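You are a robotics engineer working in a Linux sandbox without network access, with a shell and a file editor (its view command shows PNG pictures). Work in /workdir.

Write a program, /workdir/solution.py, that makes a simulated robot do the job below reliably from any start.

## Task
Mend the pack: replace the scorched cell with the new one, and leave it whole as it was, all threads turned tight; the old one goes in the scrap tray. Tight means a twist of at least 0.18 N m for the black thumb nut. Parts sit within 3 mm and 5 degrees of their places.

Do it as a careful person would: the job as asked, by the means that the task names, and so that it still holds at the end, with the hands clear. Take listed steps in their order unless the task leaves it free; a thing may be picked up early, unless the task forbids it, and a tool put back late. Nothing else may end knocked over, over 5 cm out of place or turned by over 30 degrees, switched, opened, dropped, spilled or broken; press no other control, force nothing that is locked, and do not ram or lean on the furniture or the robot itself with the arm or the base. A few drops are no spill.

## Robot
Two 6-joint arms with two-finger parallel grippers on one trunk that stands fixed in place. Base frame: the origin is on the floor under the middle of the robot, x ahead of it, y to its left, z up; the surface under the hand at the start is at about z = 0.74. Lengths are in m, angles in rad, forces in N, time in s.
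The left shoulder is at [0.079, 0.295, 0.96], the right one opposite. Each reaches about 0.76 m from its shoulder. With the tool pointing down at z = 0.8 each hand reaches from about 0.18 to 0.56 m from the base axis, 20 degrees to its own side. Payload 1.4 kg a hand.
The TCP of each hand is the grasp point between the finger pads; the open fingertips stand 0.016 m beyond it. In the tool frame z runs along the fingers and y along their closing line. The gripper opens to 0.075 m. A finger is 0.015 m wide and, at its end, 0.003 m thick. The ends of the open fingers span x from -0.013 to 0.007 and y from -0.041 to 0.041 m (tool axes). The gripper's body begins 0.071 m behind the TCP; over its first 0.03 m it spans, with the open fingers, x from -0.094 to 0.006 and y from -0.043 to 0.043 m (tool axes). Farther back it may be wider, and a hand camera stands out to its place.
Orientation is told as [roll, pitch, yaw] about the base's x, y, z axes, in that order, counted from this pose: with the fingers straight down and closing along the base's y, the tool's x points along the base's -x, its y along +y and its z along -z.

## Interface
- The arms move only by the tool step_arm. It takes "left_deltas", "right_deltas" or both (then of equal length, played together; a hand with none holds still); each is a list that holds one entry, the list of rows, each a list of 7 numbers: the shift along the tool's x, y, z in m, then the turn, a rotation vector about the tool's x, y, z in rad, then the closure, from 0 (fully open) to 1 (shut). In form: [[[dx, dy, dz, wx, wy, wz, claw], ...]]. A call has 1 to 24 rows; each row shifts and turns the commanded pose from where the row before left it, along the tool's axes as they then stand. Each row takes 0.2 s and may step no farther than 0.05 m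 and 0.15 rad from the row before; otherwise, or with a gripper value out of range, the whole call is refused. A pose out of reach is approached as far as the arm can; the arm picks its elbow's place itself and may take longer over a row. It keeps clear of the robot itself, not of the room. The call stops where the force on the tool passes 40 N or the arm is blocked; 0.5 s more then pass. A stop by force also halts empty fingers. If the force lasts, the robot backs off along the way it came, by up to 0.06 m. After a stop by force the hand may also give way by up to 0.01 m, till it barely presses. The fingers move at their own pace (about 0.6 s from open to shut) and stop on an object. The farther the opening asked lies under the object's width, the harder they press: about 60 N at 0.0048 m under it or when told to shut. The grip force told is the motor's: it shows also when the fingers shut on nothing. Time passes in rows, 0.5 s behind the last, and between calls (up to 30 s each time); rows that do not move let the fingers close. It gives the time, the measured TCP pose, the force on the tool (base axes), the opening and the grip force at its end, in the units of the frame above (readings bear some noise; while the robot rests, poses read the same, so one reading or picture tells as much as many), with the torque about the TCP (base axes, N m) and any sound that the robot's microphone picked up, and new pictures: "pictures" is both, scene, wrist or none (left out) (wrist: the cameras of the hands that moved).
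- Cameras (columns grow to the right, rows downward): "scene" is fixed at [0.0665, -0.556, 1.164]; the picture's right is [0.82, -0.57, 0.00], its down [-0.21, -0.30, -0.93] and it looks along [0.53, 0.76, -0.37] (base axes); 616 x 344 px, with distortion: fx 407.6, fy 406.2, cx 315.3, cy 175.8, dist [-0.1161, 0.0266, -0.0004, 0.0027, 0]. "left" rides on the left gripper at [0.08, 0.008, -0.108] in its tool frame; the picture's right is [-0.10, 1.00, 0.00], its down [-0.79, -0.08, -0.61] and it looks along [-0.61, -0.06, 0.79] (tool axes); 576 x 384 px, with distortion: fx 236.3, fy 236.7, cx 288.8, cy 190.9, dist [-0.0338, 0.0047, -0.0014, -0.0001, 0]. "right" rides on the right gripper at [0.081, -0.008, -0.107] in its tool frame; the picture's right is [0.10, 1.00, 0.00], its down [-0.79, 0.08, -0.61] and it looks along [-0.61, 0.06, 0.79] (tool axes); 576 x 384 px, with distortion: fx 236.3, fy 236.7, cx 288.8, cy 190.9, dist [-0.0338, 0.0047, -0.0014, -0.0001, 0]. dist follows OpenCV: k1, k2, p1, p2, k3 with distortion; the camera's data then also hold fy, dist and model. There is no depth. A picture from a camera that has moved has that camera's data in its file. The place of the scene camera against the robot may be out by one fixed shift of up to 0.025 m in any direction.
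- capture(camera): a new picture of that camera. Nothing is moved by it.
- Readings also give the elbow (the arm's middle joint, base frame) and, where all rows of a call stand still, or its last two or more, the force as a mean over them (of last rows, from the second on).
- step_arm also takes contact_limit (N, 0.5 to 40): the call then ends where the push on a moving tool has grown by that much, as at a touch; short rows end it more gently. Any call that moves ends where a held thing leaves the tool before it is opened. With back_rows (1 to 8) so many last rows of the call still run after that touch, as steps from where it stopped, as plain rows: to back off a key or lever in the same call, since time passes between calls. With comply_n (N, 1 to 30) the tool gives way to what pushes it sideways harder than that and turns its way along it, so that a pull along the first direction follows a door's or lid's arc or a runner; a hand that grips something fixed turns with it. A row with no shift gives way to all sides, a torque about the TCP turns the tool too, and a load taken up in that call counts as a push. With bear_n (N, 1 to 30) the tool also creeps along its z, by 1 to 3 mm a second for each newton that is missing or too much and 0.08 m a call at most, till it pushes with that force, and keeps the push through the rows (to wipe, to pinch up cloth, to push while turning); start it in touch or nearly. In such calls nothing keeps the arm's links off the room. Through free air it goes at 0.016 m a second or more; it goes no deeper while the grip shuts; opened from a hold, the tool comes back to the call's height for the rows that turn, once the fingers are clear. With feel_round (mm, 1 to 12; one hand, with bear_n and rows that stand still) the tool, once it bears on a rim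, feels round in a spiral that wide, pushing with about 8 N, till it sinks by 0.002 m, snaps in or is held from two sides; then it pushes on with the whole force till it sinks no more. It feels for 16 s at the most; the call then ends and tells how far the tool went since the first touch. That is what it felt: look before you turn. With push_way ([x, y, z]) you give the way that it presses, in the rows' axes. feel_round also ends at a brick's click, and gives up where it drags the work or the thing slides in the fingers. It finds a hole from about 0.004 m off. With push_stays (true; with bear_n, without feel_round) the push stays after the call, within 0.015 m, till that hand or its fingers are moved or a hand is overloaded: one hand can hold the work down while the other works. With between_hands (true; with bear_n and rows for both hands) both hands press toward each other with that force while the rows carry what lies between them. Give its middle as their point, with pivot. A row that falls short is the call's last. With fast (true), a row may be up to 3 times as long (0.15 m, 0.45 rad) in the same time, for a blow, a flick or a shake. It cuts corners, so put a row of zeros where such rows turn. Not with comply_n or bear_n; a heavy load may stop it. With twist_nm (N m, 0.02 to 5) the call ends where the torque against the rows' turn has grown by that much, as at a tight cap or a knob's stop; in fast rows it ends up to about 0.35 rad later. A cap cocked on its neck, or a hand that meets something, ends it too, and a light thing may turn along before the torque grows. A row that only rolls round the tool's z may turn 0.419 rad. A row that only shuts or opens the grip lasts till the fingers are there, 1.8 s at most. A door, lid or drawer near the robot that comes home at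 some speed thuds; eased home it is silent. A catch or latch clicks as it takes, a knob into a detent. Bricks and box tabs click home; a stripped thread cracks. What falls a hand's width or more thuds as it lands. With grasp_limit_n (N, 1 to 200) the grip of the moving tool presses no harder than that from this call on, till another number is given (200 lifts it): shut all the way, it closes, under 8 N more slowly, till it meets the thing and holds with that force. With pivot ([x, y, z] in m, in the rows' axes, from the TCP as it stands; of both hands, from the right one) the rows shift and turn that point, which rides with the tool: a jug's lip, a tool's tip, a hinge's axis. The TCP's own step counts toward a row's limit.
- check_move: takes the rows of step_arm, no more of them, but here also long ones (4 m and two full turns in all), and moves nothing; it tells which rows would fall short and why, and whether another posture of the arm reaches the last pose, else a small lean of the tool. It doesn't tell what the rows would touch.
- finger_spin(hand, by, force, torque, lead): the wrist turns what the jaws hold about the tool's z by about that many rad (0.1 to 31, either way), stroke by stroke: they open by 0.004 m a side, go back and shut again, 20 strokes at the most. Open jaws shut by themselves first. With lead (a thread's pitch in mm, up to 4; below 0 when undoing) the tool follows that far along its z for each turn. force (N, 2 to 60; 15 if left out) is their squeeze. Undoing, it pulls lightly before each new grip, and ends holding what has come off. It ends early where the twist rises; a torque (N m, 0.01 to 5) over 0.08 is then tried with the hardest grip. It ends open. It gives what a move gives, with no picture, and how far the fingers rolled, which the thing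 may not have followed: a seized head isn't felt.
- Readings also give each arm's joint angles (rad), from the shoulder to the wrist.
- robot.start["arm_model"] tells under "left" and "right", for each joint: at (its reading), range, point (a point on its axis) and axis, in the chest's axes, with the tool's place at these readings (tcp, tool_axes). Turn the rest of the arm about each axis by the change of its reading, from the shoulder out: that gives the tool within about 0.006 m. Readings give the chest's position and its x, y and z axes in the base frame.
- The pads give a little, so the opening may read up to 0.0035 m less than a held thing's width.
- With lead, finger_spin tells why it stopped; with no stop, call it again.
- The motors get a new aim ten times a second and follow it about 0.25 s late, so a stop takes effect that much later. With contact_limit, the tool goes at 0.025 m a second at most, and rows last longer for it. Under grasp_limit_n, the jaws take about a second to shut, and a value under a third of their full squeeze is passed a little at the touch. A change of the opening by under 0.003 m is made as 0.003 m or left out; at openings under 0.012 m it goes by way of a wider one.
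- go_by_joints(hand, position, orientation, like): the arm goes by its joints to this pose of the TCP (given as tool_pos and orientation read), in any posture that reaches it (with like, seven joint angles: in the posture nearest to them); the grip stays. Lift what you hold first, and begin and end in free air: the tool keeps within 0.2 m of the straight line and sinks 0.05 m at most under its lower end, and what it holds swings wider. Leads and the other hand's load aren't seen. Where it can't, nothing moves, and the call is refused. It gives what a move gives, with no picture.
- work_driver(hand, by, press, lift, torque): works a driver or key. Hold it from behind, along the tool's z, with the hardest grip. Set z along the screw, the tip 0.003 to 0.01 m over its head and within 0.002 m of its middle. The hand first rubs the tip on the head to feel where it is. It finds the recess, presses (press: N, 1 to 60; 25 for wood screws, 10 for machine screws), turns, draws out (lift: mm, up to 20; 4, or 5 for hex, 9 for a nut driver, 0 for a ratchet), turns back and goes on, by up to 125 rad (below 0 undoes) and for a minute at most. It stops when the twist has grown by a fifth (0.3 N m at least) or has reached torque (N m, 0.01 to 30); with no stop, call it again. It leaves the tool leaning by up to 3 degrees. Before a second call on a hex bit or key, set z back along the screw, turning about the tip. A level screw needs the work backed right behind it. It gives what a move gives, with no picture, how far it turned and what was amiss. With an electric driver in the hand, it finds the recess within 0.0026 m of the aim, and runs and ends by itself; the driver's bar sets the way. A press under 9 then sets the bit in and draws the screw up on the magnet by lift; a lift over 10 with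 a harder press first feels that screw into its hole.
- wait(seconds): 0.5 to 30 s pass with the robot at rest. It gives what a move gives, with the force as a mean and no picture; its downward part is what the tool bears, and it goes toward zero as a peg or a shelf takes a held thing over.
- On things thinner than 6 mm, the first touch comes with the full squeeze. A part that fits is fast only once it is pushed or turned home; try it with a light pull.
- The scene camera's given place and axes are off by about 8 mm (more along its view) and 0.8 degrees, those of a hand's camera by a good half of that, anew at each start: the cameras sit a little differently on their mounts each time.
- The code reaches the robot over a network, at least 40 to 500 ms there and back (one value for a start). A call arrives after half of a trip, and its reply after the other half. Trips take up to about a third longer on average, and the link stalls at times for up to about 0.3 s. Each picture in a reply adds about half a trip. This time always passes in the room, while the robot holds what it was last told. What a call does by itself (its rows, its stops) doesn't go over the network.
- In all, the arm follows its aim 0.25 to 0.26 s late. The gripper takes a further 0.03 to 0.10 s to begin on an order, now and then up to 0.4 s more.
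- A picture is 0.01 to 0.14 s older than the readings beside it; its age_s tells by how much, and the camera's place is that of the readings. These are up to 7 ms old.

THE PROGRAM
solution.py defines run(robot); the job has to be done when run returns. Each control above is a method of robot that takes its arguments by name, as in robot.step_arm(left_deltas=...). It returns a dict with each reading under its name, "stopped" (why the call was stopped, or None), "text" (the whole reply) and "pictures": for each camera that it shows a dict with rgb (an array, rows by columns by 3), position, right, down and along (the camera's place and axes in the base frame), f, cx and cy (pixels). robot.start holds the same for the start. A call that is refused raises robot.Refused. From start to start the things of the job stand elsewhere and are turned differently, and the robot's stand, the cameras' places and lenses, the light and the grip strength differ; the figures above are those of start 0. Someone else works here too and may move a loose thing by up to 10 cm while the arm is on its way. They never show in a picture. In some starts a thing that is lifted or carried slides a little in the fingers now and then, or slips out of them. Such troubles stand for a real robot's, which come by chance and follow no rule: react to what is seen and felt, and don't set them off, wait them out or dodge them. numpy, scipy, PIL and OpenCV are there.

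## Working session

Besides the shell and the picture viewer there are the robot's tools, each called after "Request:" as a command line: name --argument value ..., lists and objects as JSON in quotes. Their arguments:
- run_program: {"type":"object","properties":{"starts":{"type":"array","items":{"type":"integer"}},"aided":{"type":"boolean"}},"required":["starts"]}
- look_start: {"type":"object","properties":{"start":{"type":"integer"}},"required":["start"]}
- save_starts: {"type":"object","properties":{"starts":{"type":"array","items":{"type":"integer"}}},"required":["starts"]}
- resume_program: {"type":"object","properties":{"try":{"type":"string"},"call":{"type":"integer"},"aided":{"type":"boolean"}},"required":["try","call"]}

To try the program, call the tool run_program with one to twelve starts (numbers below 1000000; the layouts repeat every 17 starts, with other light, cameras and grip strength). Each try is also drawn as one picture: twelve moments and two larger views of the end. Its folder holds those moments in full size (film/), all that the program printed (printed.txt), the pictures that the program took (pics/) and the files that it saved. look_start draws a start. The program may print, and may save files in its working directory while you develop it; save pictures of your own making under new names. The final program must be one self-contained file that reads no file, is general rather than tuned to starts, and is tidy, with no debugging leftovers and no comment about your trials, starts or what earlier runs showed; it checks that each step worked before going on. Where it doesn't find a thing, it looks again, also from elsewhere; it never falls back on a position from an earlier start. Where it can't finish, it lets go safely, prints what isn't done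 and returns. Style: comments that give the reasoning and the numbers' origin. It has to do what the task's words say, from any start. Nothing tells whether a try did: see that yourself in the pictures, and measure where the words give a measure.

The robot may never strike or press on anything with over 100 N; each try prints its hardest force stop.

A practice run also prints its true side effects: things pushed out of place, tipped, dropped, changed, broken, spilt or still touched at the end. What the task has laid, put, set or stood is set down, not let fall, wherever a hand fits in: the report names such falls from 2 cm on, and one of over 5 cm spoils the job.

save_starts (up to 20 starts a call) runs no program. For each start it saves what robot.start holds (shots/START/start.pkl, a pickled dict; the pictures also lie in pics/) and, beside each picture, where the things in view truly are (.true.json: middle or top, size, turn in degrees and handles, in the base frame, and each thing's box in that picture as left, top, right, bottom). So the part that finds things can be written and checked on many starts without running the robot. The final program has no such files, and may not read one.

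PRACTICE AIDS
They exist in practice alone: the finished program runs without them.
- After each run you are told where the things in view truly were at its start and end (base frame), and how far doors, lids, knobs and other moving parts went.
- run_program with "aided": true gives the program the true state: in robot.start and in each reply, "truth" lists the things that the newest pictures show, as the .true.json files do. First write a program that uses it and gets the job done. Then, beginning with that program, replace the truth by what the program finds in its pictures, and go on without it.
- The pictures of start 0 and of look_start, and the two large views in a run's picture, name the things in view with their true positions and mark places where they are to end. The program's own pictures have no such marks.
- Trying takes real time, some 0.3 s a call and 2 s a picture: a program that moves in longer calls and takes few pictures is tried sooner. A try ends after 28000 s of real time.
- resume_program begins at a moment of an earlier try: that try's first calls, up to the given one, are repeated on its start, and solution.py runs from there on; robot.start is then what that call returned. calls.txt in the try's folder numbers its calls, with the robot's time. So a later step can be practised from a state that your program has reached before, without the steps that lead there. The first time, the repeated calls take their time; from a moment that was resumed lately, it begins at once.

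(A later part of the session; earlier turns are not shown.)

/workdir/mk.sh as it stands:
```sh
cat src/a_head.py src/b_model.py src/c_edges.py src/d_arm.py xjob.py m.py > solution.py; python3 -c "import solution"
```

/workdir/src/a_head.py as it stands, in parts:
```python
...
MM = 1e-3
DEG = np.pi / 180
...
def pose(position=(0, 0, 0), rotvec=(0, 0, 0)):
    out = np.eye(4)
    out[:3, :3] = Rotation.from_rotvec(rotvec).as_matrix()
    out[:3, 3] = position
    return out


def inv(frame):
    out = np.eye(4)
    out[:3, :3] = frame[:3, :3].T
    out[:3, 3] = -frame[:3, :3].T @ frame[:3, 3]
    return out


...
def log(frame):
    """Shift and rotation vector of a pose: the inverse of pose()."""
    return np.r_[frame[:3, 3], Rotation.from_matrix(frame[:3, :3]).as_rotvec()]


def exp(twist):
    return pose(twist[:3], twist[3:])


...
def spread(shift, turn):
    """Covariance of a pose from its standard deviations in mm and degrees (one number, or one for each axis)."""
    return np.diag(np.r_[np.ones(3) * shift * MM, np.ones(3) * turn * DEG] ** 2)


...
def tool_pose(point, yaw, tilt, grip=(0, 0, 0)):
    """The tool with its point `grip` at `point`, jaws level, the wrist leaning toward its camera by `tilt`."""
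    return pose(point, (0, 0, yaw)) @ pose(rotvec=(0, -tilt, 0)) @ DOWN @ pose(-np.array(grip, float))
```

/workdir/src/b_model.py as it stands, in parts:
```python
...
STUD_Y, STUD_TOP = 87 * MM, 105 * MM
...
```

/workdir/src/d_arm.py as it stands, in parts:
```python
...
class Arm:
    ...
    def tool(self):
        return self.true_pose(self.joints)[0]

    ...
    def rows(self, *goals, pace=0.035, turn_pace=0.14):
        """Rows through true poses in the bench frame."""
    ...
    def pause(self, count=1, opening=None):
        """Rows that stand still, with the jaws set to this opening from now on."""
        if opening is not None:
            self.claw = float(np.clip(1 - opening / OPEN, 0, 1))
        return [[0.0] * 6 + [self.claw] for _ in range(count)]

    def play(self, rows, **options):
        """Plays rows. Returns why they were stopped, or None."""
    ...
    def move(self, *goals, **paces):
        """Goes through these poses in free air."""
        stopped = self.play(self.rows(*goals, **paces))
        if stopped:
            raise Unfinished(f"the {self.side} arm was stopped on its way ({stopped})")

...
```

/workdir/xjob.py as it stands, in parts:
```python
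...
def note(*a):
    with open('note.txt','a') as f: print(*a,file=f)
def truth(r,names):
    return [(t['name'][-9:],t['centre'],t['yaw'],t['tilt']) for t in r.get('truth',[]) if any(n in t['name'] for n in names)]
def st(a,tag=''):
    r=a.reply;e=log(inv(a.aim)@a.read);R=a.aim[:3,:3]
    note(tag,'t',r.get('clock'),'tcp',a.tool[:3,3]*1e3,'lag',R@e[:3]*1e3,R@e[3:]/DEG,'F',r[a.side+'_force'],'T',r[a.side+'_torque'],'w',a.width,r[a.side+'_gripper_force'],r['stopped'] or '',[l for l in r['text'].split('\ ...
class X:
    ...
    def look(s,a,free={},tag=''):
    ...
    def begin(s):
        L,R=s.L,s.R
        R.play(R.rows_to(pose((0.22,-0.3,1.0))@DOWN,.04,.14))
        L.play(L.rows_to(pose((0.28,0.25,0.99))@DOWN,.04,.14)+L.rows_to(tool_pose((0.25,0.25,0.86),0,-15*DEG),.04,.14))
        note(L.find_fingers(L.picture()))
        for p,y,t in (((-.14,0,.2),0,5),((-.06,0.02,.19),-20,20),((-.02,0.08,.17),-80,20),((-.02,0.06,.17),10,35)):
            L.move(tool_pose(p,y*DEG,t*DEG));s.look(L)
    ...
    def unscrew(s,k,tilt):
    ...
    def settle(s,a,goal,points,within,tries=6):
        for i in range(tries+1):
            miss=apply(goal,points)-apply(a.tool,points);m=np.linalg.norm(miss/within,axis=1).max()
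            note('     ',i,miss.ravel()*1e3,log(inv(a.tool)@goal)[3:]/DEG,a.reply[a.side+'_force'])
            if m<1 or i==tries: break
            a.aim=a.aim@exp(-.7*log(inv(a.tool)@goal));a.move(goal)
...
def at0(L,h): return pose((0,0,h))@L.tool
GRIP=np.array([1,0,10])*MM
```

```bash
cd /workdir; grep -v look runs/016*/note.txt -h | cut -c1-200
```

```text
True
      0 [ 0.28 -2.09 -0.26] [0.32 0.13 0.07] [-0.5, 0.0, 1.3]
      1 [ 0.37 -1.41  0.35] [ 0.28  0.07 -0.03] [-3.6, 1.7, -0.5]
      2 [-0.63  0.03 -0.4 ] [-0.17 -0.01  0.08] [-3.7, 0.9, 0.0]
grip hand -0.1 nut [-90.0, -90.0] T [-0.04, 0.07, -0.03] F [2.5, 0.2, 2.3] 0.027 29.7  []
undo 2 hand 1.0 nut [-89.0, -90.0] T [0.05, 0.07, -0.1] F [-2.6, 0.7, -0.9] 0.027 28.6  []
undo 4 hand 2.6 nut [-87.0, -90.0] T [0.1, 0.09, -0.13] F [-1.9, 1.0, 0.7] 0.027 29.1  []
undo 6 hand 4.9 nut [-85.0, -90.0] T [0.04, 0.06, -0.1] F [-1.1, 0.5, 0.6] 0.027 28.8  []
undo 8 hand 6.9 nut [-83.0, -90.0] T [0.07, -0.14, -0.1] F [-4.4, 0.6, 0.6] 0.027 29.4  []
undo 12 hand 10.9 nut [-79.0, -90.0] T [0.12, -0.14, -0.1] F [-3.7, 2.7, 0.6] 0.027 28.9  []
undo 20 hand 19.3 nut [-71.0, -90.0] T [-0.16, -0.14, -0.06] F [-5.2, 1.9, 0.8] 0.027 29.1  []
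undo 40 hand 39.3 nut [-51.0, -90.0] T [-0.08, -0.14, -0.03] F [-5.5, 2.6, -0.4] 0.027 28.8  []
undo 60 hand 59.6 nut [-30.0, -90.0] T [-0.13, -0.13, -0.03] F [-4.2, 1.7, -0.8] 0.027 29.3  []
do15 40 hand 40.5 nut [-49.0, -90.0] T [-0.01, -0.17, 0.05] F [3.6, -1.7, 3.1] 0.027 17.9  []
do15 20 hand 20.6 nut [-69.0, -90.0] T [0.0, -0.08, 0.03] F [2.9, -2.7, 2.6] 0.027 17.9  []
do15 15 hand 15.3 nut [-75.0, -90.0] T [0.19, 0.05, 0.02] F [1.3, 0.0, -0.5] 0.027 18.0  []
do15 10 hand 10.8 nut [-79.0, -90.0] T [0.06, -0.08, 0.1] F [2.5, -0.9, 2.2] 0.027 18.0  []
do15 6 hand 6.4 nut [-83.0, -90.0] T [0.14, 0.03, 0.09] F [3.8, -1.6, 3.1] 0.027 18.1  []
do15 3 hand 3.4 nut [-86.0, -90.0] T [0.14, -0.02, 0.12] F [3.4, -1.5, 3.1] 0.027 18.2  []
do15 0 hand 0.7 nut [-89.0, -90.0] T [0.14, 0.0, 0.12] F [4.2, -1.2, 1.7] 0.027 18.3  []
do15 -3 hand -2.2 nut [-92.0, -90.0] T [0.11, 0.04, 0.14] F [3.9, -1.2, 3.2] 0.027 18.1  []
do15 -6 hand -4.9 nut [-94.0, -90.0] T [0.04, -0.06, 0.19] F [-2.9, 0.7, -0.8] 0.027 18.0  []
do15 -10 hand -8.8 nut [-97.0, -90.0] T [0.0, -0.02, 0.2] F [-1.1, 0.8, 1.1] 0.027 18.0  []
do15 -15 hand -13.7 nut [-99.0, -90.0] T [0.05, 0.0, 0.2] F [0.7, -1.3, 0.9] 0.027 18.3  []
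do15 -20 hand -19.1 nut [-99.0, -90.0] T [0.08, 0.0, 0.14] F [1.5, -0.8, -0.5] 0.0268 16.8  []
do15 -25 hand -23.8 nut [-100.0, -90.0] T [0.02, -0.09, 0.24] F [-3.2, -0.3, -1.0] 0.0265 14.5  []
do30 -28 hand -26.7 nut [-103.0, -90.0] T [0.19, 0.0, 0.26] F [-1.8, -1.7, 0.1] 0.0263 27.2  []
do30 -32 hand -30.7 nut [-106.0, -90.0] T [0.12, -0.17, 0.32] F [-4.2, -0.3, -0.7] 0.0263 27.7  []
do30 -36 hand -34.0 nut [-109.0, -90.0] T [0.0, 0.07, 0.34] F [-0.3, -0.3, 1.7] 0.0263 28.5  []
do30 -40 hand -37.9 nut [-113.0, -90.0] T [0.01, -0.04, 0.32] F [-3.3, 0.6, -0.4] 0.0263 27.8  []
do30 -45 hand -42.9 nut [-118.0, -90.0] T [0.09, 0.03, 0.37] F [-1.0, -0.8, 0.0] 0.0263 27.9  []
do30 -50 hand -47.6 nut [-121.0, -90.0] T [0.1, -0.08, 0.45] F [-3.7, -1.0, -0.4] 0.0263 27.6  []
do60 -54 hand -51.9 nut [-126.0, -90.0] T [0.08, -0.17, 0.52] F [-4.0, -1.9, -0.3] 0.0263 58.9  []
do60 -58 hand -55.5 nut [-129.0, -90.0] T [0.09, -0.19, 0.53] F [-4.1, -1.8, 0.0] 0.0263 58.6  []
do60 -62 hand -59.4 nut [-133.0, -90.0] T [0.26, -0.19, 0.56] F [-4.1, -1.8, -0.4] 0.0263 58.9  []
do60 -66 hand -63.4 nut [-137.0, -90.0] T [0.34, -0.15, 0.61] F [-4.8, -2.8, -0.2] 0.0263 59.2  []
do60 -70 hand -67.1 nut [-141.0, -90.0] T [0.18, -0.19, 0.72] F [-4.2, -2.5, -0.3] 0.0263 59.1  []
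do60 -80 hand -76.6 nut [-150.0, -90.0] T [0.19, -0.16, 0.79] F [-5.0, -1.4, -0.4] 0.0263 58.7  []
do60 -90 hand -86.0 nut [-159.0, -90.0] T [0.4, -0.16, 0.92] F [3.4, -3.8, 0.5] 0.0263 58.9  []
True
      0 [ 0.51  0.02 -0.91] [0.04 0.05 0.19] [-1.2, 0.0, 1.5]
      1 [ 0.51  0.   -0.83] [ 0.04 -0.06  0.19] [-0.8, -0.2, 1.1]
grip hand -0.1 nut [-90.0, -90.0] T [-0.04, 0.0, 0.02] F [-0.8, 0.5, 0.4] 0.027 27.1  []
undo 2 hand 1.0 nut [-89.0, -90.0] T [-0.1, 0.01, -0.07] F [-1.8, 2.5, 0.0] 0.027 27.2  []
undo 4 hand 3.0 nut [-87.0, -90.0] T [-0.16, -0.07, -0.1] F [-3.4, 1.8, 0.3] 0.027 26.8  []
undo 6 hand 4.6 nut [-86.0, -90.0] T [0.08, -0.07, -0.13] F [-4.1, 1.1, 0.0] 0.027 27.0  []
undo 8 hand 6.9 nut [-83.0, -90.0] T [-0.05, -0.14, -0.1] F [-3.3, 1.7, -0.9] 0.027 27.5  []
undo 12 hand 10.9 nut [-79.0, -90.0] T [-0.03, -0.12, -0.1] F [-4.2, 1.5, 0.0] 0.027 26.8  []
undo 20 hand 19.2 nut [-71.0, -90.0] T [-0.02, -0.15, -0.1] F [-4.5, 2.3, 0.2] 0.027 26.9  []
undo 40 hand 39.3 nut [-51.0, -90.0] T [-0.03, -0.14, -0.06] F [-4.3, 1.7, 0.6] 0.027 26.7  []
undo 60 hand 59.3 nut [-31.0, -90.0] T [-0.1, -0.07, -0.09] F [-3.8, 0.5, 0.6] 0.027 26.7  []
do15 40 hand 40.9 nut [-49.0, -90.0] T [-0.03, -0.1, 0.0] F [2.0, -1.6, 0.9] 0.0271 16.7  []
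do15 20 hand 20.6 nut [-69.0, -90.0] T [-0.01, -0.09, 0.05] F [2.5, -1.5, 3.6] 0.0271 17.1  []
do15 15 hand 15.3 nut [-75.0, -90.0] T [0.17, 0.07, 0.09] F [3.0, -1.3, 4.3] 0.0271 17.0  []
do15 10 hand 10.6 nut [-79.0, -90.0] T [0.08, 0.07, 0.13] F [3.1, -0.4, 2.5] 0.0271 16.8  []
do15 6 hand 7.0 nut [-83.0, -90.0] T [-0.01, 0.04, 0.12] F [1.8, -0.3, 2.4] 0.0271 16.9  []
do15 3 hand 3.8 nut [-86.0, -90.0] T [0.05, 0.07, 0.11] F [4.4, -1.1, 1.6] 0.0271 17.0  []
do15 0 hand 0.9 nut [-89.0, -90.0] T [0.04, -0.04, 0.18] F [1.3, -0.8, 2.0] 0.0271 17.0  []
do15 -3 hand -1.8 nut [-92.0, -90.0] T [0.1, 0.09, 0.16] F [3.5, -1.7, 2.1] 0.0271 17.0  []
do15 -6 hand -4.6 nut [-94.0, -90.0] T [0.08, 0.03, 0.13] F [2.8, -0.5, 3.1] 0.0271 17.0  []
do15 -10 hand -8.8 nut [-98.0, -90.0] T [0.02, 0.07, 0.19] F [2.5, -1.4, 2.2] 0.0271 16.1  []
do15 -15 hand -13.4 nut [-100.0, -90.0] T [-0.01, 0.04, 0.24] F [0.5, 0.1, 1.5] 0.0271 16.7  []
do15 -20 hand -19.1 nut [-100.0, -90.0] T [-0.04, 0.0, 0.13] F [-2.2, -0.2, -0.3] 0.0269 15.8  []
do15 -25 hand -24.1 nut [-100.0, -90.0] T [-0.03, -0.05, 0.2] F [-2.5, -1.1, -0.6] 0.0267 14.1  []
do30 -28 hand -26.4 nut [-103.0, -90.0] T [0.08, 0.12, 0.25] F [0.7, -0.4, 0.9] 0.0264 31.0  []
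do30 -32 hand -30.3 nut [-107.0, -90.0] T [0.11, -0.13, 0.32] F [2.6, -1.4, 0.7] 0.0264 30.8  []
do30 -36 hand -34.4 nut [-111.0, -90.0] T [0.09, -0.21, 0.32] F [-3.7, -1.7, 0.1] 0.0264 30.8  []
do30 -40 hand -38.0 nut [-114.0, -90.0] T [-0.05, -0.17, 0.37] F [-3.2, -1.4, -0.4] 0.0264 31.5  []
do30 -45 hand -42.7 nut [-119.0, -90.0] T [0.17, -0.12, 0.4] F [-3.1, -1.7, 0.2] 0.0264 30.5  []
do30 -50 hand -47.9 nut [-124.0, -90.0] T [-0.03, -0.07, 0.45] F [-3.1, -1.4, -0.2] 0.0264 31.1  []
do60 -54 hand -51.1 nut [-127.0, -90.0] T [0.21, -0.27, 0.63] F [-4.6, -1.8, 0.7] 0.0262 53.0  []
do60 -58 hand -55.3 nut [-131.0, -90.0] T [-0.01, -0.19, 0.56] F [-3.6, -1.6, 0.6] 0.0262 53.1  []
do60 -62 hand -59.1 nut [-134.0, -90.0] T [0.12, 0.11, 0.53] F [3.5, -1.4, 2.7] 0.0261 53.0  []
do60 -66 hand -62.9 nut [-137.0, -90.0] T [-0.01, -0.17, 0.65] F [-4.3, -1.7, 0.4] 0.0261 53.1  []
do60 -70 hand -66.7 nut [-141.0, -90.0] T [0.07, -0.16, 0.66] F [0.8, -0.8, 1.1] 0.0261 52.4  []
do60 -80 hand -76.7 nut [-150.0, -90.0] T [0.31, -0.18, 0.79] F [-4.7, -4.0, 0.1] 0.0262 53.4  []
do60 -90 hand -85.9 nut [-159.0, -90.0] T [0.39, -0.32, 1.05] F [-5.3, -3.0, -0.2] 0.0262 53.1  []
```

```bash
cd /workdir; cat > m.py <<'EOF'
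def run(robot):
    s=X(robot);del s.things['new'],s.things['strip'];s.begin();L=s.L;y=STUD_Y;tilt=25*DEG;nm='n1';t=s.things[nm]
    s.unscrew(1,tilt);L.aim=L.aim@exp(.7*log(inv(L.aim)@L.read));L.trim=np.zeros(3)
    s.look(L,{nm:spread(.5,1)})
    G0=L.tool@t.pose;yaw=np.arctan2(G0[1,0],G0[0,0])
    g=lambda dx,dy,z:pose((dx*MM,y+dy*MM,z),(0,0,yaw))@inv(t.pose)
    def where(tag):
        P=L.tool@t.pose;note(tag,(P[:3,3]-(0,y,0))*1e3,log(P)[3:5]/DEG,L.reply['left_force'],truth(L.reply,['base']))
    for dx,dy in ((1.2,0),(0,2),(-2,0),(0,-3),(0,0)):
        L.move(g(dx,dy,.108),pace=.004);s.settle(L,g(dx,dy,.108),[t.pose[:3,3]],np.array([.5,.5,1.5])*MM,4);where('over %g %g'%(dx,dy))
        for z in (.104,.101,.098):
            L.play(L.rows(g(dx,dy,z),pace=.002));where('  z%g'%z)
        s.look(L,{nm:spread(.3,1)});where('  seen')
    y1,y0=yaw-np.arctan2(t.pose[1,0],t.pose[0,0])*0,0
    T=L.tool;y1=np.arctan2(-T[0,1],T[1,1]);y0=y1-np.pi;at=lambda z,yaw:tool_pose((0,y,z+.0135),yaw,tilt,GRIP);z=.102
    for i in range(14):
        ys=np.linspace(y1,y0,13)
        push=.003 if i<1 else 0.001
        if i==0: r=L.play(L.rows(*[pose((0,y,.099),(0,0,yaw+yy-y1))@inv(t.pose) for yy in ys[1:]],turn_pace=.4)+L.pause(1),fast=True)
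        else: r=L.play(L.pause(4,0)+L.rows(*[at(z-push+(yy-y1)/2/np.pi*MM,yy) for yy in ys[1:]],turn_pace=.4)+L.pause(1),grasp_limit_n=15,fast=True) if i<10 else (L.play(L.pause(5,0),grasp_limit_n=35) or L.play(L.rows(*[at(z,yy) for yy in ys[1:]],turn_pace=.14),twist_nm=.3))
        st(L,'turned %d'%i);z=max(z-.0005,.096)
        if r: break
        L.play(L.pause(2,.044)+L.rows(*[at(z,yy) for yy in ys[::-1][1:]],turn_pace=.4),fast=True)
        s.settle(L,at(z,y1),[GRIP],np.array([1,1,1.5])*MM,2)
        if i==0: t.pose=pose((0,y,.1015));t.holder=None
        f=s.look(L,{nm:spread((.5,.5,1),(1,1,0))});note(truth(L.reply,['nut']))
        if f.quality[1]<.3: return
    L.play(L.pause(3));st(L,'rest')
    L.play(L.pause(1,.044));L.move(at0(L,.03));s.look(L,{nm:spread((.5,.5,1),(1,1,0))});note(truth(L.reply,['nut','base']))
EOF
sh mk.sh
```

```text
(no output)
```

Request:
run_program --starts '[1,14]' --aided true

```text
start 1: the program ran to its end; ended at 374 s after 162 calls; force stops 0; side effects: none; picture: runs/017_start1/film.png
truly, at the start (base frame, m): green cell middle [0.49, 0.16, 0.784], turned -90.0 degrees; green cell middle [0.49, 0.13, 0.784], turned -90.0 degrees; green cell middle [0.49, 0.1, 0.784], turned -90.0 degrees; new cell middle [0.45, 0.266, 0.772], turned 69.0 degrees; green cell middle [0.49, 0.04, 0.784], turned -90.0 degrees; pack cover middle [0.49, 0.1, 0.824], turned -90.0 degrees; black thumb nut middle [0.49, 0.187, 0.844], turned -90.0 degrees; black thumb nut middle [0.49, 0.013, 0.844], turned -90.0 degrees; scorched cell middle [0.49, 0.07, 0.784], turned -90.0 degrees; scrap top [0.49, -0.17, 0.744], turned -90.0 degrees; scrap tray middle [0.49, -0.17, 0.757], turned -90.0 degrees; five-cell pack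 base middle [0.49, 0.1, 0.797], turned -90.0 degrees
truly, at the end (base frame, m): green cell middle [0.49, 0.16, 0.784], turned -90.0 degrees; green cell middle [0.49, 0.13, 0.784], turned -90.0 degrees; green cell middle [0.49, 0.1, 0.784], turned -90.0 degrees; new cell middle [0.45, 0.266, 0.772], turned 69.0 degrees; green cell middle [0.49, 0.04, 0.784], turned -90.0 degrees; pack cover middle [0.49, 0.1, 0.824], turned -90.0 degrees; black thumb nut middle [0.49, 0.187, 0.844], turned -24.0 degrees; black thumb nut middle [0.49, 0.013, 0.844], turned -90.0 degrees; scorched cell middle [0.49, 0.07, 0.784], turned -90.0 degrees; scrap top [0.49, -0.17, 0.744], turned -90.0 degrees; five-cell pack base middle [0.49, 0.1, 0.797], turned -90.0 degrees; leaflet middle [0.749, 0.065, 0.873], turned -82.0 degrees; scrap tray middle [0.49, -0.17, 0.757], turned -90.0 degrees

start 14: the program ran to its end; ended at 404 s after 152 calls; force stops 0; side effects: none; picture: runs/017_start14/film.png
truly, at the start (base frame, m): green cell middle [0.49, 0.21, 0.784], turned -90.0 degrees; green cell middle [0.49, 0.18, 0.784], turned -90.0 degrees; green cell middle [0.49, 0.15, 0.784], turned -90.0 degrees; new cell middle [0.376, 0.204, 0.772], turned 57.0 degrees; pack cover middle [0.49, 0.15, 0.824], turned -90.0 degrees; black thumb nut middle [0.49, 0.237, 0.844], turned -90.0 degrees; black thumb nut middle [0.49, 0.063, 0.844], turned -90.0 degrees; scorched cell middle [0.49, 0.12, 0.784], turned -90.0 degrees; scrap top [0.49, -0.12, 0.744], turned -90.0 degrees; five-cell pack base middle [0.49, 0.15, 0.797], turned -90.0 degrees; scrap tray middle [0.49, -0.12, 0.757], turned -90.0 degrees
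truly, at the end (base frame, m): green cell middle [0.49, 0.211, 0.784], turned -90.0 degrees; green cell middle [0.49, 0.181, 0.784], turned -90.0 degrees; green cell middle [0.49, 0.15, 0.784], turned -90.0 degrees; new cell middle [0.376, 0.204, 0.772], turned 57.0 degrees; green cell middle [0.49, 0.09, 0.784], turned -90.0 degrees; pack cover middle [0.49, 0.15, 0.824], turned -90.0 degrees; black thumb nut middle [0.49, 0.237, 0.844], turned -26.0 degrees; black thumb nut middle [0.49, 0.063, 0.844], turned -90.0 degrees; scorched cell middle [0.49, 0.12, 0.784], turned -90.0 degrees; scrap top [0.49, -0.12, 0.744], turned -90.0 degrees; five-cell pack base middle [0.49, 0.15, 0.797], turned -90.0 degrees; leaflet middle [0.762, 0.197, 0.873], turned -99.0 degrees; scrap tray middle [0.49, -0.12, 0.757], turned -90.0 degrees
```

```bash
cd /workdir; for d in runs/017*; do sed -n '/^lifted/,$p' $d/note.txt | grep -v '^      ' | cut -c1-220; done
```

```text
lifted t 174.0 tcp [ -0.41  83.53 133.68] lag [ 2.1   0.47 -1.3 ] [-0.22 -0.    0.04] F [-1.1, 0.8, -0.7] T [-0.05, -0.03, 0.01] w 0.027 15.5  []
look  [0.95 0.87] [59. 27.] shift [ 0.01 -0.18  0.06 -0.03 -0.    0.04] [('n1', array([  0.29,  87.22, 110.45,   0.36,  -0.03,  -0.  ]))]
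[('thumb nut', [0.491, 0.187, 0.858], -5.0, 1), ('thumb nut', [0.49, 0.013, 0.844], -90.0, 0), ('pack base', [0.49, 0.1, 0.797], -90.0, 0)]
look  [0.89 0.78] [72. 25.] shift [-0.24 -0.09  0.23 -0.06 -0.04  0.02] [('n1', array([ -0.09,  87.02, 117.59,   0.5 ,  -0.1 ,  -0.01]))]
over 1.2 0 [  1.79  -1.28 110.46] [-0.2 -0.2] [-6.3, 2.1, -0.4] [('pack base', [0.49, 0.1, 0.797], -90.0, 0)]
  z0.104 [  2.24  -1.27 106.81] [-0.17 -0.05] [0.4, -0.6, 0.1] [('pack base', [0.49, 0.1, 0.797], -90.0, 0)]
  z0.101 [  1.96  -1.98 104.4 ] [-0.17 -0.05] [-3.4, 1.0, 1.2] [('pack base', [0.49, 0.1, 0.797], -90.0, 0)]
  z0.098 [  1.92  -1.77 103.95] [-0.15 -0.22] [3.8, -2.8, 8.6] [('pack base', [0.49, 0.1, 0.797], -90.0, 0)]
look  [0.92 1.  ] [45. 32.] shift [ 0.76  0.01  0.09 -0.04  0.1   0.06] [('n1', array([  1.97,  86.03, 104.35,   0.15,  -0.39,  -0.2 ]))]
  seen [  1.97  -0.97 104.35] [ 0.15 -0.39] [3.7, -1.9, 9.2] [('pack base', [0.49, 0.1, 0.797], -90.0, 0)]
over 0 2 [  0.35   1.99 109.12] [-0.12 -0.02] [1.3, -0.2, 0.1] [('pack base', [0.49, 0.1, 0.797], -90.0, 0)]
  z0.104 [ -0.08   1.88 106.07] [-0.1   0.08] [-0.9, 0.4, 0.6] [('pack base', [0.49, 0.1, 0.797], -90.0, 0)]
  z0.101 [  0.47   1.81 102.38] [-0.26 -0.04] [0.2, -0.5, 0.7] [('pack base', [0.49, 0.1, 0.797], -90.0, 0)]
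  z0.098 [  0.49   2.   101.48] [-0.27 -0.09] [4.6, -3.0, 8.2] [('pack base', [0.49, 0.1, 0.797], -90.0, 0)]
look  [0.87 0.88] [40. 28.] shift [-0.94 -0.3   0.21  0.05 -0.12 -0.11] [('n1', array([ -0.02,  88.07, 101.32,   0.13,  -0.17,  -0.08]))]
  seen [ -0.02   1.07 101.32] [ 0.13 -0.17] [3.5, -2.2, 7.1] [('pack base', [0.49, 0.1, 0.797], -90.0, 0)]
over -2 0 [ -1.95  -0.16 108.39] [-0.07 -0.05] [5.7, -2.6, -0.7] [('pack base', [0.49, 0.1, 0.797], -90.0, 0)]
  z0.104 [ -2.89  -0.01 105.65] [-0.02  0.15] [1.9, -0.7, 0.5] [('pack base', [0.49, 0.1, 0.797], -90.0, 0)]
  z0.101 [ -2.81   0.34 104.7 ] [0.07 0.01] [3.5, -1.5, 5.7] [('pack base', [0.49, 0.1, 0.797], -90.0, 0)]
  z0.098 [ -2.76   0.25 103.92] [ 0.04 -0.09] [3.9, -2.4, 10.1] [('pack base', [0.49, 0.1, 0.797], -90.0, 0)]
look  [0.88 1.  ] [44. 32.] shift [0.71 0.03 0.04 0.   0.07 0.02] [('n1', array([ -2.71,  88.08, 104.26,   0.57,  -0.19,   0.11]))]
  seen [ -2.71   1.08 104.26] [ 0.57 -0.19] [2.7, -0.8, 10.1] [('pack base', [0.49, 0.1, 0.797], -90.0, 0)]
over 0 -3 [  0.05  -2.7  109.18] [ 0.16 -0.15] [0.6, -0.1, 0.9] [('pack base', [0.49, 0.1, 0.797], -90.0, 0)]
  z0.104 [ -1.29  -2.38 105.03] [0.21 0.06] [-2.4, 0.7, 1.3] [('pack base', [0.49, 0.1, 0.797], -90.0, 0)]
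  z0.101 [ -1.19  -1.78 104.73] [0.22 0.06] [2.0, -1.3, 6.1] [('pack base', [0.49, 0.1, 0.797], -90.0, 0)]
  z0.098 [ -0.97  -1.37 104.04] [ 0.25 -0.01] [4.2, -2.0, 10.9] [('pack base', [0.49, 0.1, 0.797], -90.0, 0)]
look  [0.91 0.94] [43. 33.] shift [ 0.39  0.11  0.13 -0.03  0.04  0.03] [('n1', array([ -0.81,  86.  , 104.32,   0.47,  -0.13,   0.04]))]
  seen [ -0.81  -1.   104.32] [ 0.47 -0.13] [4.6, -2.0, 11.0] [('pack base', [0.49, 0.1, 0.797], -90.0, 0)]
over 0 0 [  0.7   -1.38 109.4 ] [-0.16 -0.03] [-5.9, 2.5, -1.4] [('pack base', [0.49, 0.1, 0.797], -90.0, 0)]
  z0.104 [ -0.38  -0.47 105.22] [-0.14  0.25] [-0.7, 0.1, 1.8] [('pack base', [0.49, 0.1, 0.797], -90.0, 0)]
  z0.101 [ -0.05   0.6  101.84] [0.07 0.19] [-4.2, 2.1, 0.7] [('pack base', [0.49, 0.1, 0.797], -90.0, 0)]
  z0.098 [ -0.34   0.37 101.35] [0.06 0.14] [4.6, -0.8, 7.1] [('pack base', [0.49, 0.1, 0.797], -90.0, 0)]
look  [0.93 0.83] [42. 30.] shift [ 0.16  0.08  0.1   0.01 -0.01 -0.02] [('n1', array([ -0.25,  87.47, 101.56,   0.41,  -0.  ,  -0.23]))]
  seen [ -0.25   0.47 101.56] [ 0.41 -0.  ] [3.7, -0.6, 7.6] [('pack base', [0.49, 0.1, 0.797], -90.0, 0)]
turned 0 t 229.3 tcp [  0.89  89.59 124.13] lag [0.63 0.3  2.09] [0.17 0.21 0.25] F [-4.6, 0.6, 1.5] T [0.05, -0.15, 0.01] w 0.027 14.8  []
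look  [0.94 0.76] [46. 41.] shift [ 0.04  0.3   0.03 -0.03 -0.05  0.02] [('n1', array([ -0.11,  86.95, 101.66,   0.37,  -0.19,   0.  ]))]
[('thumb nut', [0.49, 0.187, 0.85], 176.0, 0), ('thumb nut', [0.49, 0.013, 0.844], -90.0, 0)]
turned 1 t 240.9 tcp [  0.77  90.75 122.76] lag [ 0.4   0.47 -0.17] [0.12 0.05 0.24] F [-6.0, -0.5, -0.2] T [0.03, -0.14, 0.06] w 0.027 15.7  []
look  [0.98 0.75] [45. 42.] shift [ 0.34  0.59  0.04 -0.08 -0.02  0.08] [('n1', array([ -0.11,  86.8 , 101.35,   0.71,  -0.26,   0.  ]))]
[('thumb nut', [0.49, 0.187, 0.849], -3.0, 0), ('thumb nut', [0.49, 0.013, 0.844], -90.0, 0)]
turned 2 t 251.5 tcp [  0.35  90.26 121.78] lag [ 0.28  0.18 -0.57] [-0.27 -0.28  0.34] F [-5.1, -0.3, 0.5] T [0.09, -0.03, 0.02] w 0.0269 15.5  []
look  [0.98 0.75] [48. 41.] shift [ 0.24  0.26  0.08 -0.05  0.02  0.04] [('n1', array([ -0.02,  86.71, 100.95,   0.84,  -0.2 ,   0.  ]))]
[('thumb nut', [0.49, 0.187, 0.849], 178.0, 0), ('thumb nut', [0.49, 0.013, 0.844], -90.0, 0)]
turned 3 t 262.3 tcp [  0.87  90.72 121.36] lag [ 0.53  0.62 -0.61] [ 0.04 -0.3   0.66] F [-5.0, -0.7, -0.2] T [0.07, 0.06, -0.02] w 0.0269 15.4  []
look  [1.   0.72] [48. 41.] shift [ 0.47  0.19  0.05 -0.03  0.04  0.04] [('n1', array([ -0.04,  86.64, 100.5 ,   0.93,  -0.19,   0.  ]))]
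[('thumb nut', [0.49, 0.187, 0.848], -2.0, 0), ('thumb nut', [0.49, 0.013, 0.844], -90.0, 0)]
turned 4 t 272.8 tcp [  0.67  90.01 121.87] lag [0.3  0.1  0.43] [-0.   -0.28  0.61] F [-5.5, -0.1, 1.9] T [0.06, 0.07, 0.02] w 0.0268 15.8  []
look  [0.98 0.73] [48. 40.] shift [-0.21  0.21  0.23 -0.06 -0.02  0.01] [('n1', array([ -0.07,  86.6 , 100.  ,   0.84,  -0.14,   0.  ]))]
[('thumb nut', [0.49, 0.187, 0.848], 179.0, 0), ('thumb nut', [0.49, 0.013, 0.844], -90.0, 0)]
turned 5 t 284.5 tcp [  1.1   90.71 121.64] lag [0.64 0.21 0.72] [ 0.11 -0.05  0.38] F [-4.3, 0.5, 0.3] T [0.01, -0.07, 0.01] w 0.0268 16.5  []
look  [0.98 0.76] [46. 41.] shift [ 0.42 -0.03 -0.03 -0.    0.06  0.03] [('n1', array([ 0.  , 86.49, 99.54,  0.9 , -0.03,  0.  ]))]
[('thumb nut', [0.49, 0.187, 0.847], -1.0, 0), ('thumb nut', [0.49, 0.013, 0.844], -90.0, 0)]
turned 6 t 297.0 tcp [  1.41  90.18 120.18] lag [ 0.83  0.29 -0.32] [ 0.34 -0.04  0.42] F [-5.9, 0.6, -1.5] T [0.06, -0.15, 0.02] w 0.0269 14.6  []
look  [0.98 0.7 ] [46. 38.] shift [ 0.02  0.07  0.06 -0.03  0.01  0.02] [('n1', array([ 0.02, 86.39, 99.1 ,  0.99,  0.01,  0.  ]))]
[('thumb nut', [0.49, 0.187, 0.847], 179.0, 0), ('thumb nut', [0.49, 0.013, 0.844], -90.0, 0)]
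turned 7 t 307.6 tcp [  1.53  91.   119.15] lag [ 0.96  0.74 -0.84] [ 0.29 -0.11 -0.2 ] F [-6.5, 0.0, 0.1] T [0.06, -0.12, 0.02] w 0.0268 16.2  []
look  [1.   0.68] [46. 38.] shift [ 0.31 -0.03  0.03 -0.01  0.04  0.02] [('n1', array([ 0.05, 86.28, 98.61,  1.03,  0.04,  0.  ]))]
[('thumb nut', [0.49, 0.187, 0.846], -1.0, 0), ('thumb nut', [0.49, 0.013, 0.844], -90.0, 0)]
turned 8 t 318.1 tcp [  1.53  90.79 119.66] lag [0.92 0.77 0.2 ] [ 0.35  0.05 -0.04] F [-5.9, -0.2, -0.5] T [0.11, -0.11, 0.0] w 0.0268 15.8  []
look  [1.   0.73] [49. 40.] shift [-0.42 -0.15  0.17 -0.01 -0.01 -0.04] [('n1', array([ 0.03, 86.25, 98.24,  0.97,  0.12,  0.  ]))]
[('thumb nut', [0.49, 0.187, 0.846], 179.0, 0), ('thumb nut', [0.49, 0.013, 0.844], -90.0, 0)]
turned 9 t 328.6 tcp [  1.41  91.16 118.61] lag [ 0.62  0.54 -0.49] [ 0.44 -0.1   0.31] F [-5.7, -0.1, 0.2] T [0.12, 0.0, 0.0] w 0.0268 15.5  []
look  [0.98 0.7 ] [46. 39.] shift [-0.96 -0.09  0.19 -0.02 -0.06 -0.07] [('n1', array([ 0.02, 86.23, 98.06,  0.91,  0.08,  0.  ]))]
[('thumb nut', [0.49, 0.187, 0.845], -1.0, 0), ('thumb nut', [0.49, 0.013, 0.844], -90.0, 0)]
turned 10 t 344.5 tcp [  1.79  91.47 119.87] lag [ 1.    0.45 -0.28] [ 0.21 -0.17  0.4 ] F [6.6, -1.7, 0.1] T [0.11, -0.11, 0.04] w 0.0267 33.2  []
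look  [0.96 0.72] [44. 41.] shift [-0.18 -0.05  0.12 -0.01  0.01 -0.02] [('n1', array([-0.  , 86.19, 97.4 ,  0.8 ,  0.14,  0.  ]))]
[('thumb nut', [0.49, 0.187, 0.845], 179.0, 0), ('thumb nut', [0.49, 0.013, 0.844], -90.0, 0)]
turned 11 t 358.7 tcp [  1.41  90.23 119.81] lag [ 0.74 -0.15  0.22] [ 0.47 -0.07  0.65] F [0.8, 0.2, 0.9] T [-0.17, -0.14, 0.11] w 0.0267 33.1  []
look  [1.   0.77] [45. 43.] shift [ 0.13  0.13  0.12 -0.04  0.04  0.03] [('n1', array([-0.01, 86.13, 96.91,  0.8 ,  0.12,  0.  ]))]
[('thumb nut', [0.49, 0.187, 0.844], -1.0, 0), ('thumb nut', [0.49, 0.013, 0.844], -90.0, 0)]
turned 12 t 368.8 tcp [ -1.78  85.03 119.44] lag [0. 0. 0.] [0. 0. 0.] F [-1.2, 0.5, -0.2] T [0.07, -0.11, -0.1] w 0.0267 33.3 stopped in row 4 (left hand): the torque grew by the amount asked; the commanded pose is now 
rest t 370.2 tcp [ -1.78  85.03 119.34] lag [-0.  -0.  -0.1] [0. 0. 0.] F [-3.4, 1.7, 0.8] T [-0.01, -0.1, -0.11] w 0.0267 32.9  []
look  [0.98 1.  ] [533.  55.] shift [-1.54 -0.02  0.16 -0.01 -0.09 -0.2 ] [('n1', array([-0.61, 86.5 , 96.98,  0.6 , -0.35,  0.  ]))]
[('thumb nut', [0.49, 0.187, 0.844], -24.0, 0), ('thumb nut', [0.49, 0.013, 0.844], -90.0, 0), ('pack base', [0.49, 0.1, 0.797], -90.0, 0)]
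lifted t 181.6 tcp [  0.14  84.38 133.92] lag [-1.24  0.24  0.79] [-0.06  0.09 -0.04] F [0.4, -0.3, -1.8] T [0.02, -0.02, 0.07] w 0.0271 13.7  []
look  [0.93 0.94] [63. 29.] shift [-1.25 -0.09  0.03 -0.02 -0.15 -0.06] [('n1', array([  0.71,  86.88, 111.62,   1.07,  -0.11,   0.  ]))]
[('thumb nut', [0.491, 0.237, 0.859], -5.0, 1), ('thumb nut', [0.49, 0.063, 0.844], -90.0, 0), ('pack base', [0.49, 0.15, 0.797], -90.0, 0)]
look  [0.95 0.91] [78. 31.] shift [-0.95  0.27  0.17 -0.08 -0.08 -0.06] [('n1', array([  0.48,  86.85, 118.87,   1.11,  -0.14,  -0.01]))]
over 1.2 0 [  1.09   0.01 109.06] [ 0.24 -0.09] [0.9, -0.3, 0.4] [('pack base', [0.49, 0.15, 0.797], -90.0, 0)]
  z0.104 [  0.64   0.49 105.24] [0.25 0.01] [1.0, -0.7, 0.9] [('pack base', [0.49, 0.15, 0.797], -90.0, 0)]
  z0.101 [  0.74   0.07 103.48] [0.25 0.01] [0.3, -0.7, 3.5] [('pack base', [0.49, 0.15, 0.797], -90.0, 0)]
  z0.098 [ -0.01   0.41 101.03] [0.16 0.12] [1.5, -1.1, 6.0] [('pack base', [0.49, 0.15, 0.797], -90.0, 0)]
look  [0.96 0.92] [47. 33.] shift [ 0.21 -0.09  0.11 -0.02  0.05  0.01] [('n1', array([ -0.01,  87.58, 101.26,   0.82,  -0.06,   0.16]))]
  seen [ -0.01   0.58 101.26] [ 0.82 -0.06] [0.6, -1.8, 6.5] [('pack base', [0.49, 0.15, 0.797], -90.0, 0)]
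over 0 2 [  0.43   2.3  110.01] [-0.13 -0.01] [-3.8, 1.1, -0.2] [('pack base', [0.49, 0.15, 0.797], -90.0, 0)]
  z0.104 [ -0.15   2.64 106.79] [-0.1   0.19] [0.6, -1.4, 0.3] [('pack base', [0.49, 0.15, 0.797], -90.0, 0)]
  z0.101 [  0.51   2.45 104.65] [-0.13 -0.02] [3.6, -1.6, 6.2] [('pack base', [0.49, 0.15, 0.797], -90.0, 0)]
  z0.098 [  0.52   2.14 104.06] [-0.02 -0.03] [3.0, -1.8, 10.1] [('pack base', [0.49, 0.15, 0.797], -90.0, 0)]
look  [0.84 1.  ] [46. 38.] shift [-0.22 -0.2   0.15 -0.01  0.01 -0.02] [('n1', array([  0.34,  88.9 , 104.14,   0.76,  -0.38,  -0.05]))]
  seen [  0.34   1.9  104.14] [ 0.76 -0.38] [2.4, -1.3, 10.4] [('pack base', [0.49, 0.15, 0.797], -90.0, 0)]
over -2 0 [ -2.44  -0.81 107.76] [-0.15  0.13] [-1.7, 0.6, -0.9] [('pack base', [0.49, 0.15, 0.797], -90.0, 0)]
  z0.104 [ -2.26  -1.22 105.1 ] [-0.25 -0.13] [-1.0, 0.3, 3.0] [('pack base', [0.49, 0.15, 0.797], -90.0, 0)]
  z0.101 [ -1.92  -0.92 104.67] [-0.27 -0.23] [-0.9, 0.5, 5.7] [('pack base', [0.49, 0.15, 0.797], -90.0, 0)]
  z0.098 [ -2.01  -0.36 103.99] [-0.15 -0.25] [0.3, -1.0, 11.1] [('pack base', [0.49, 0.15, 0.797], -90.0, 0)]
look  [0.37 0.97] [46. 38.] shift [ 0.02 -0.03  0.11 -0.03  0.04  0.01] [('n1', array([ -1.91,  86.75, 104.04,   0.2 ,  -0.41,  -0.1 ]))]
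  seen [ -1.91  -0.25 104.04] [ 0.2  -0.41] [1.0, -1.1, 10.7] [('pack base', [0.49, 0.15, 0.797], -90.0, 0)]
over 0 -3 [ -0.04  -3.01 108.27] [-0.3   0.04] [0.4, 0.7, 0.9] [('pack base', [0.49, 0.15, 0.797], -90.0, 0)]
  z0.104 [ -0.93  -3.   105.16] [-0.14  0.28] [-3.4, 1.3, 1.4] [('pack base', [0.49, 0.15, 0.797], -90.0, 0)]
  z0.101 [ -0.83  -3.67 104.36] [-0.14  0.28] [3.0, -1.4, 9.1] [('pack base', [0.49, 0.15, 0.797], -90.0, 0)]
  z0.098 [ -0.86  -3.16 103.42] [-0.12  0.06] [3.1, -1.0, 13.2] [('pack base', [0.49, 0.15, 0.797], -90.0, 0)]
look  [0.82 0.91] [41. 32.] shift [ 0.59 -0.12 -0.04 -0.    0.11  0.02] [('n1', array([ -0.83,  84.63, 103.84,   0.67,  -0.15,  -0.04]))]
  seen [ -0.83  -2.37 103.84] [ 0.67 -0.15] [2.4, -1.0, 11.9] [('pack base', [0.49, 0.15, 0.797], -90.0, 0)]
over 0 0 [  0.23  -0.17 108.08] [-0.09 -0.08] [-0.7, 0.7, -1.0] [('pack base', [0.49, 0.15, 0.797], -90.0, 0)]
  z0.104 [ -0.18  -0.26 105.29] [-0.09 -0.09] [1.7, -0.1, 1.3] [('pack base', [0.49, 0.15, 0.797], -90.0, 0)]
  z0.101 [  0.49   1.03 103.54] [-0.02 -0.31] [0.6, 0.4, 0.5] [('pack base', [0.49, 0.15, 0.797], -90.0, 0)]
  z0.098 [  0.34   0.84 101.77] [-0.   -0.21] [-3.9, 0.4, 1.7] [('pack base', [0.49, 0.15, 0.797], -90.0, 0)]
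look  [0.94 0.94] [45. 30.] shift [-0.92 -0.1   0.28 -0.03 -0.1  -0.05] [('n1', array([  0.09,  86.91, 101.82,   0.42,  -0.37,   0.05]))]
  seen [  0.09  -0.09 101.82] [ 0.42 -0.37] [-3.0, 0.1, 1.9] [('pack base', [0.49, 0.15, 0.797], -90.0, 0)]
turned 0 t 247.5 tcp [  1.43  90.37 122.73] lag [0.86 0.66 2.27] [ 0.12 -0.3   0.31] F [-4.6, 0.2, -1.3] T [0.0, -0.03, 0.04] w 0.0271 14.1  []
look  [0.49 0.81] [66. 48.] shift [ 0.77 -0.24 -0.29  0.04  0.04  0.05] [('n1', array([ -0.01,  86.76, 101.64,   0.78,  -0.2 ,   0.  ]))]
[('thumb nut', [0.49, 0.237, 0.85], 176.0, 0), ('thumb nut', [0.49, 0.063, 0.844], -90.0, 0)]
turned 1 t 260.2 tcp [  1.17  89.99 123.72] lag [0.68 0.37 0.79] [ 0.06 -0.35  0.47] F [0.3, -0.8, 1.4] T [-0.02, -0.01, 0.04] w 0.0271 14.4  []
look  [0.49 0.86] [60. 51.] shift [ 0.17  0.04  0.04 -0.03 -0.01  0.03] [('n1', array([ -0.08,  86.57, 101.25,   1.22,  -0.37,   0.  ]))]
[('thumb nut', [0.49, 0.237, 0.849], -4.0, 0), ('thumb nut', [0.49, 0.063, 0.844], -90.0, 0)]
turned 2 t 271.8 tcp [  1.08  90.04 123.29] lag [ 0.52 -0.1   0.92] [-0.28 -0.42  0.41] F [-4.8, 0.0, 0.9] T [0.09, 0.09, 0.06] w 0.0271 14.5  []
look  [0.52 0.87] [55. 52.] shift [ 0.07  0.14  0.19 -0.06  0.    0.04] [('n1', array([ -0.12,  86.47, 100.99,   1.41,  -0.48,   0.  ]))]
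[('thumb nut', [0.49, 0.237, 0.849], 177.0, 0), ('thumb nut', [0.49, 0.063, 0.844], -90.0, 0)]
turned 3 t 284.5 tcp [  1.27  89.87 122.45] lag [ 0.76 -0.44  0.65] [ 0.24 -0.46  0.47] F [-3.6, -1.1, 1.4] T [0.05, 0.01, 0.03] w 0.027 13.7  []
look  [0.68 0.85] [52. 51.] shift [ 0.44  0.12  0.12 -0.05  0.06  0.05] [('n1', array([ -0.16,  86.37, 100.49,   1.41,  -0.5 ,   0.  ]))]
[('thumb nut', [0.49, 0.237, 0.848], -3.0, 0), ('thumb nut', [0.49, 0.063, 0.844], -90.0, 0)]
turned 4 t 297.1 tcp [  1.67  90.7  121.01] lag [ 1.15  0.77 -0.49] [0.1  0.04 0.55] F [-5.4, -1.2, 0.0] T [0.04, -0.06, 0.03] w 0.027 13.2  []
look  [0.65 0.73] [53. 45.] shift [ 0.26  0.05  0.1  -0.02  0.03  0.02] [('n1', array([ -0.29,  86.33, 100.15,   1.4 ,  -0.56,   0.  ]))]
[('thumb nut', [0.49, 0.237, 0.848], 178.0, 0), ('thumb nut', [0.49, 0.063, 0.844], -90.0, 0)]
turned 5 t 308.4 tcp [  1.14  89.63 121.37] lag [ 0.64 -0.48  0.49] [ 0.14 -0.25  0.42] F [0.5, -0.5, 0.8] T [0.1, -0.08, 0.05] w 0.027 14.3  []
look  [0.94 0.78] [49. 47.] shift [ 0.45  0.15  0.07 -0.03  0.05  0.06] [('n1', array([-0.28, 86.24, 99.63,  1.31, -0.5 ,  0.  ]))]
[('thumb nut', [0.49, 0.237, 0.847], -2.0, 0), ('thumb nut', [0.49, 0.063, 0.844], -90.0, 0)]
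turned 6 t 321.3 tcp [  1.    90.21 120.76] lag [0.59 0.28 0.51] [ 0.12 -0.46  0.54] F [-5.3, 0.5, 0.8] T [0.04, -0.06, 0.04] w 0.027 13.7  []
look  [0.98 0.77] [51. 48.] shift [ 0.1   0.21  0.09 -0.05  0.02  0.04] [('n1', array([-0.31, 86.15, 99.34,  1.36, -0.47,  0.  ]))]
[('thumb nut', [0.49, 0.237, 0.847], 179.0, 0), ('thumb nut', [0.49, 0.063, 0.844], -90.0, 0)]
turned 7 t 332.7 tcp [  1.1   89.99 119.93] lag [ 0.58 -0.23  0.  ] [-0.07 -0.1   0.37] F [-6.9, -0.9, 0.1] T [0.08, -0.07, 0.0] w 0.0269 13.7  []
look  [0.76 0.8 ] [50. 48.] shift [-0.33  0.12  0.25 -0.05 -0.   -0.02] [('n1', array([-0.35, 86.12, 98.85,  1.21, -0.42,  0.  ]))]
[('thumb nut', [0.49, 0.237, 0.846], 0.0, 0), ('thumb nut', [0.49, 0.063, 0.844], -90.0, 0)]
turned 8 t 344.0 tcp [  1.59  90.96 119.5 ] lag [1.03 0.35 0.11] [ 0.06 -0.19  0.57] F [-4.5, -1.6, 0.1] T [0.06, -0.09, 0.01] w 0.0268 13.7  []
look  [0.68 0.73] [51. 43.] shift [ 0.27 -0.12  0.05  0.01  0.03  0.01] [('n1', array([-0.35, 86.01, 98.27,  1.14, -0.3 ,  0.  ]))]
[('thumb nut', [0.49, 0.237, 0.846], -180.0, 0), ('thumb nut', [0.49, 0.063, 0.844], -90.0, 0)]
turned 9 t 356.6 tcp [  1.54  89.7  119.14] lag [ 1.   -0.38  0.19] [ 0.16 -0.11  0.36] F [-5.7, -0.1, 0.9] T [-0.04, -0.13, 0.0] w 0.0268 13.7  []
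look  [0.53 0.81] [51. 47.] shift [ 0.23 -0.01  0.03 -0.02  0.05  0.01] [('n1', array([-0.31, 85.92, 97.92,  1.11, -0.17,  0.  ]))]
[('thumb nut', [0.49, 0.237, 0.845], 1.0, 0), ('thumb nut', [0.49, 0.063, 0.844], -90.0, 0)]
turned 10 t 371.0 tcp [  1.44  90.18 119.11] lag [ 0.9   0.05 -0.83] [ 0.23 -0.12  0.46] F [-3.1, -1.5, -4.4] T [0.12, -0.12, 0.06] w 0.0266 32.2  []
look  [0.82 0.78] [47. 46.] shift [-0.01  0.37  0.15 -0.06  0.01  0.02] [('n1', array([-0.53, 85.88, 97.62,  1.08, -0.33, -0.  ]))]
[('thumb nut', [0.49, 0.237, 0.845], -179.0, 0), ('thumb nut', [0.49, 0.063, 0.844], -90.0, 0)]
turned 11 t 386.9 tcp [  1.62  90.65 118.34] lag [ 1.11  0.32 -1.11] [ 0.21 -0.11  0.32] F [-6.2, 0.4, 0.1] T [-0.09, -0.13, 0.05] w 0.0266 31.9  []
look  [0.51 0.83] [52. 48.] shift [ 0.28 -0.    0.09 -0.01  0.04 -0.01] [('n1', array([-0.58, 85.8 , 96.95,  0.93, -0.26, -0.  ]))]
[('thumb nut', [0.49, 0.237, 0.844], 1.0, 0), ('thumb nut', [0.49, 0.063, 0.844], -90.0, 0)]
turned 12 t 398.0 tcp [ -1.63  86.82 117.98] lag [0. 0. 0.] [0. 0. 0.] F [-5.1, 1.8, -2.7] T [0.06, -0.14, -0.2] w 0.0265 31.6 stopped in row 5 (left hand): the torque grew by the amount asked; the commanded pose is now 
rest t 399.6 tcp [ -1.63  86.71 117.98] lag [-0.  -0.1  0. ] [0. 0. 0.] F [-3.4, 1.7, -2.0] T [-0.01, -0.13, -0.12] w 0.0265 31.5  []
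look  [1. 1.] [515.  58.] shift [-1.34  0.59  0.47 -0.05 -0.19 -0.12] [('n1', array([-1.1 , 86.22, 97.25,  0.62, -0.7 , -0.  ]))]
[('thumb nut', [0.49, 0.237, 0.844], -26.0, 0), ('thumb nut', [0.49, 0.063, 0.844], -90.0, 0), ('pack base', [0.49, 0.15, 0.797], -90.0, 0)]
```

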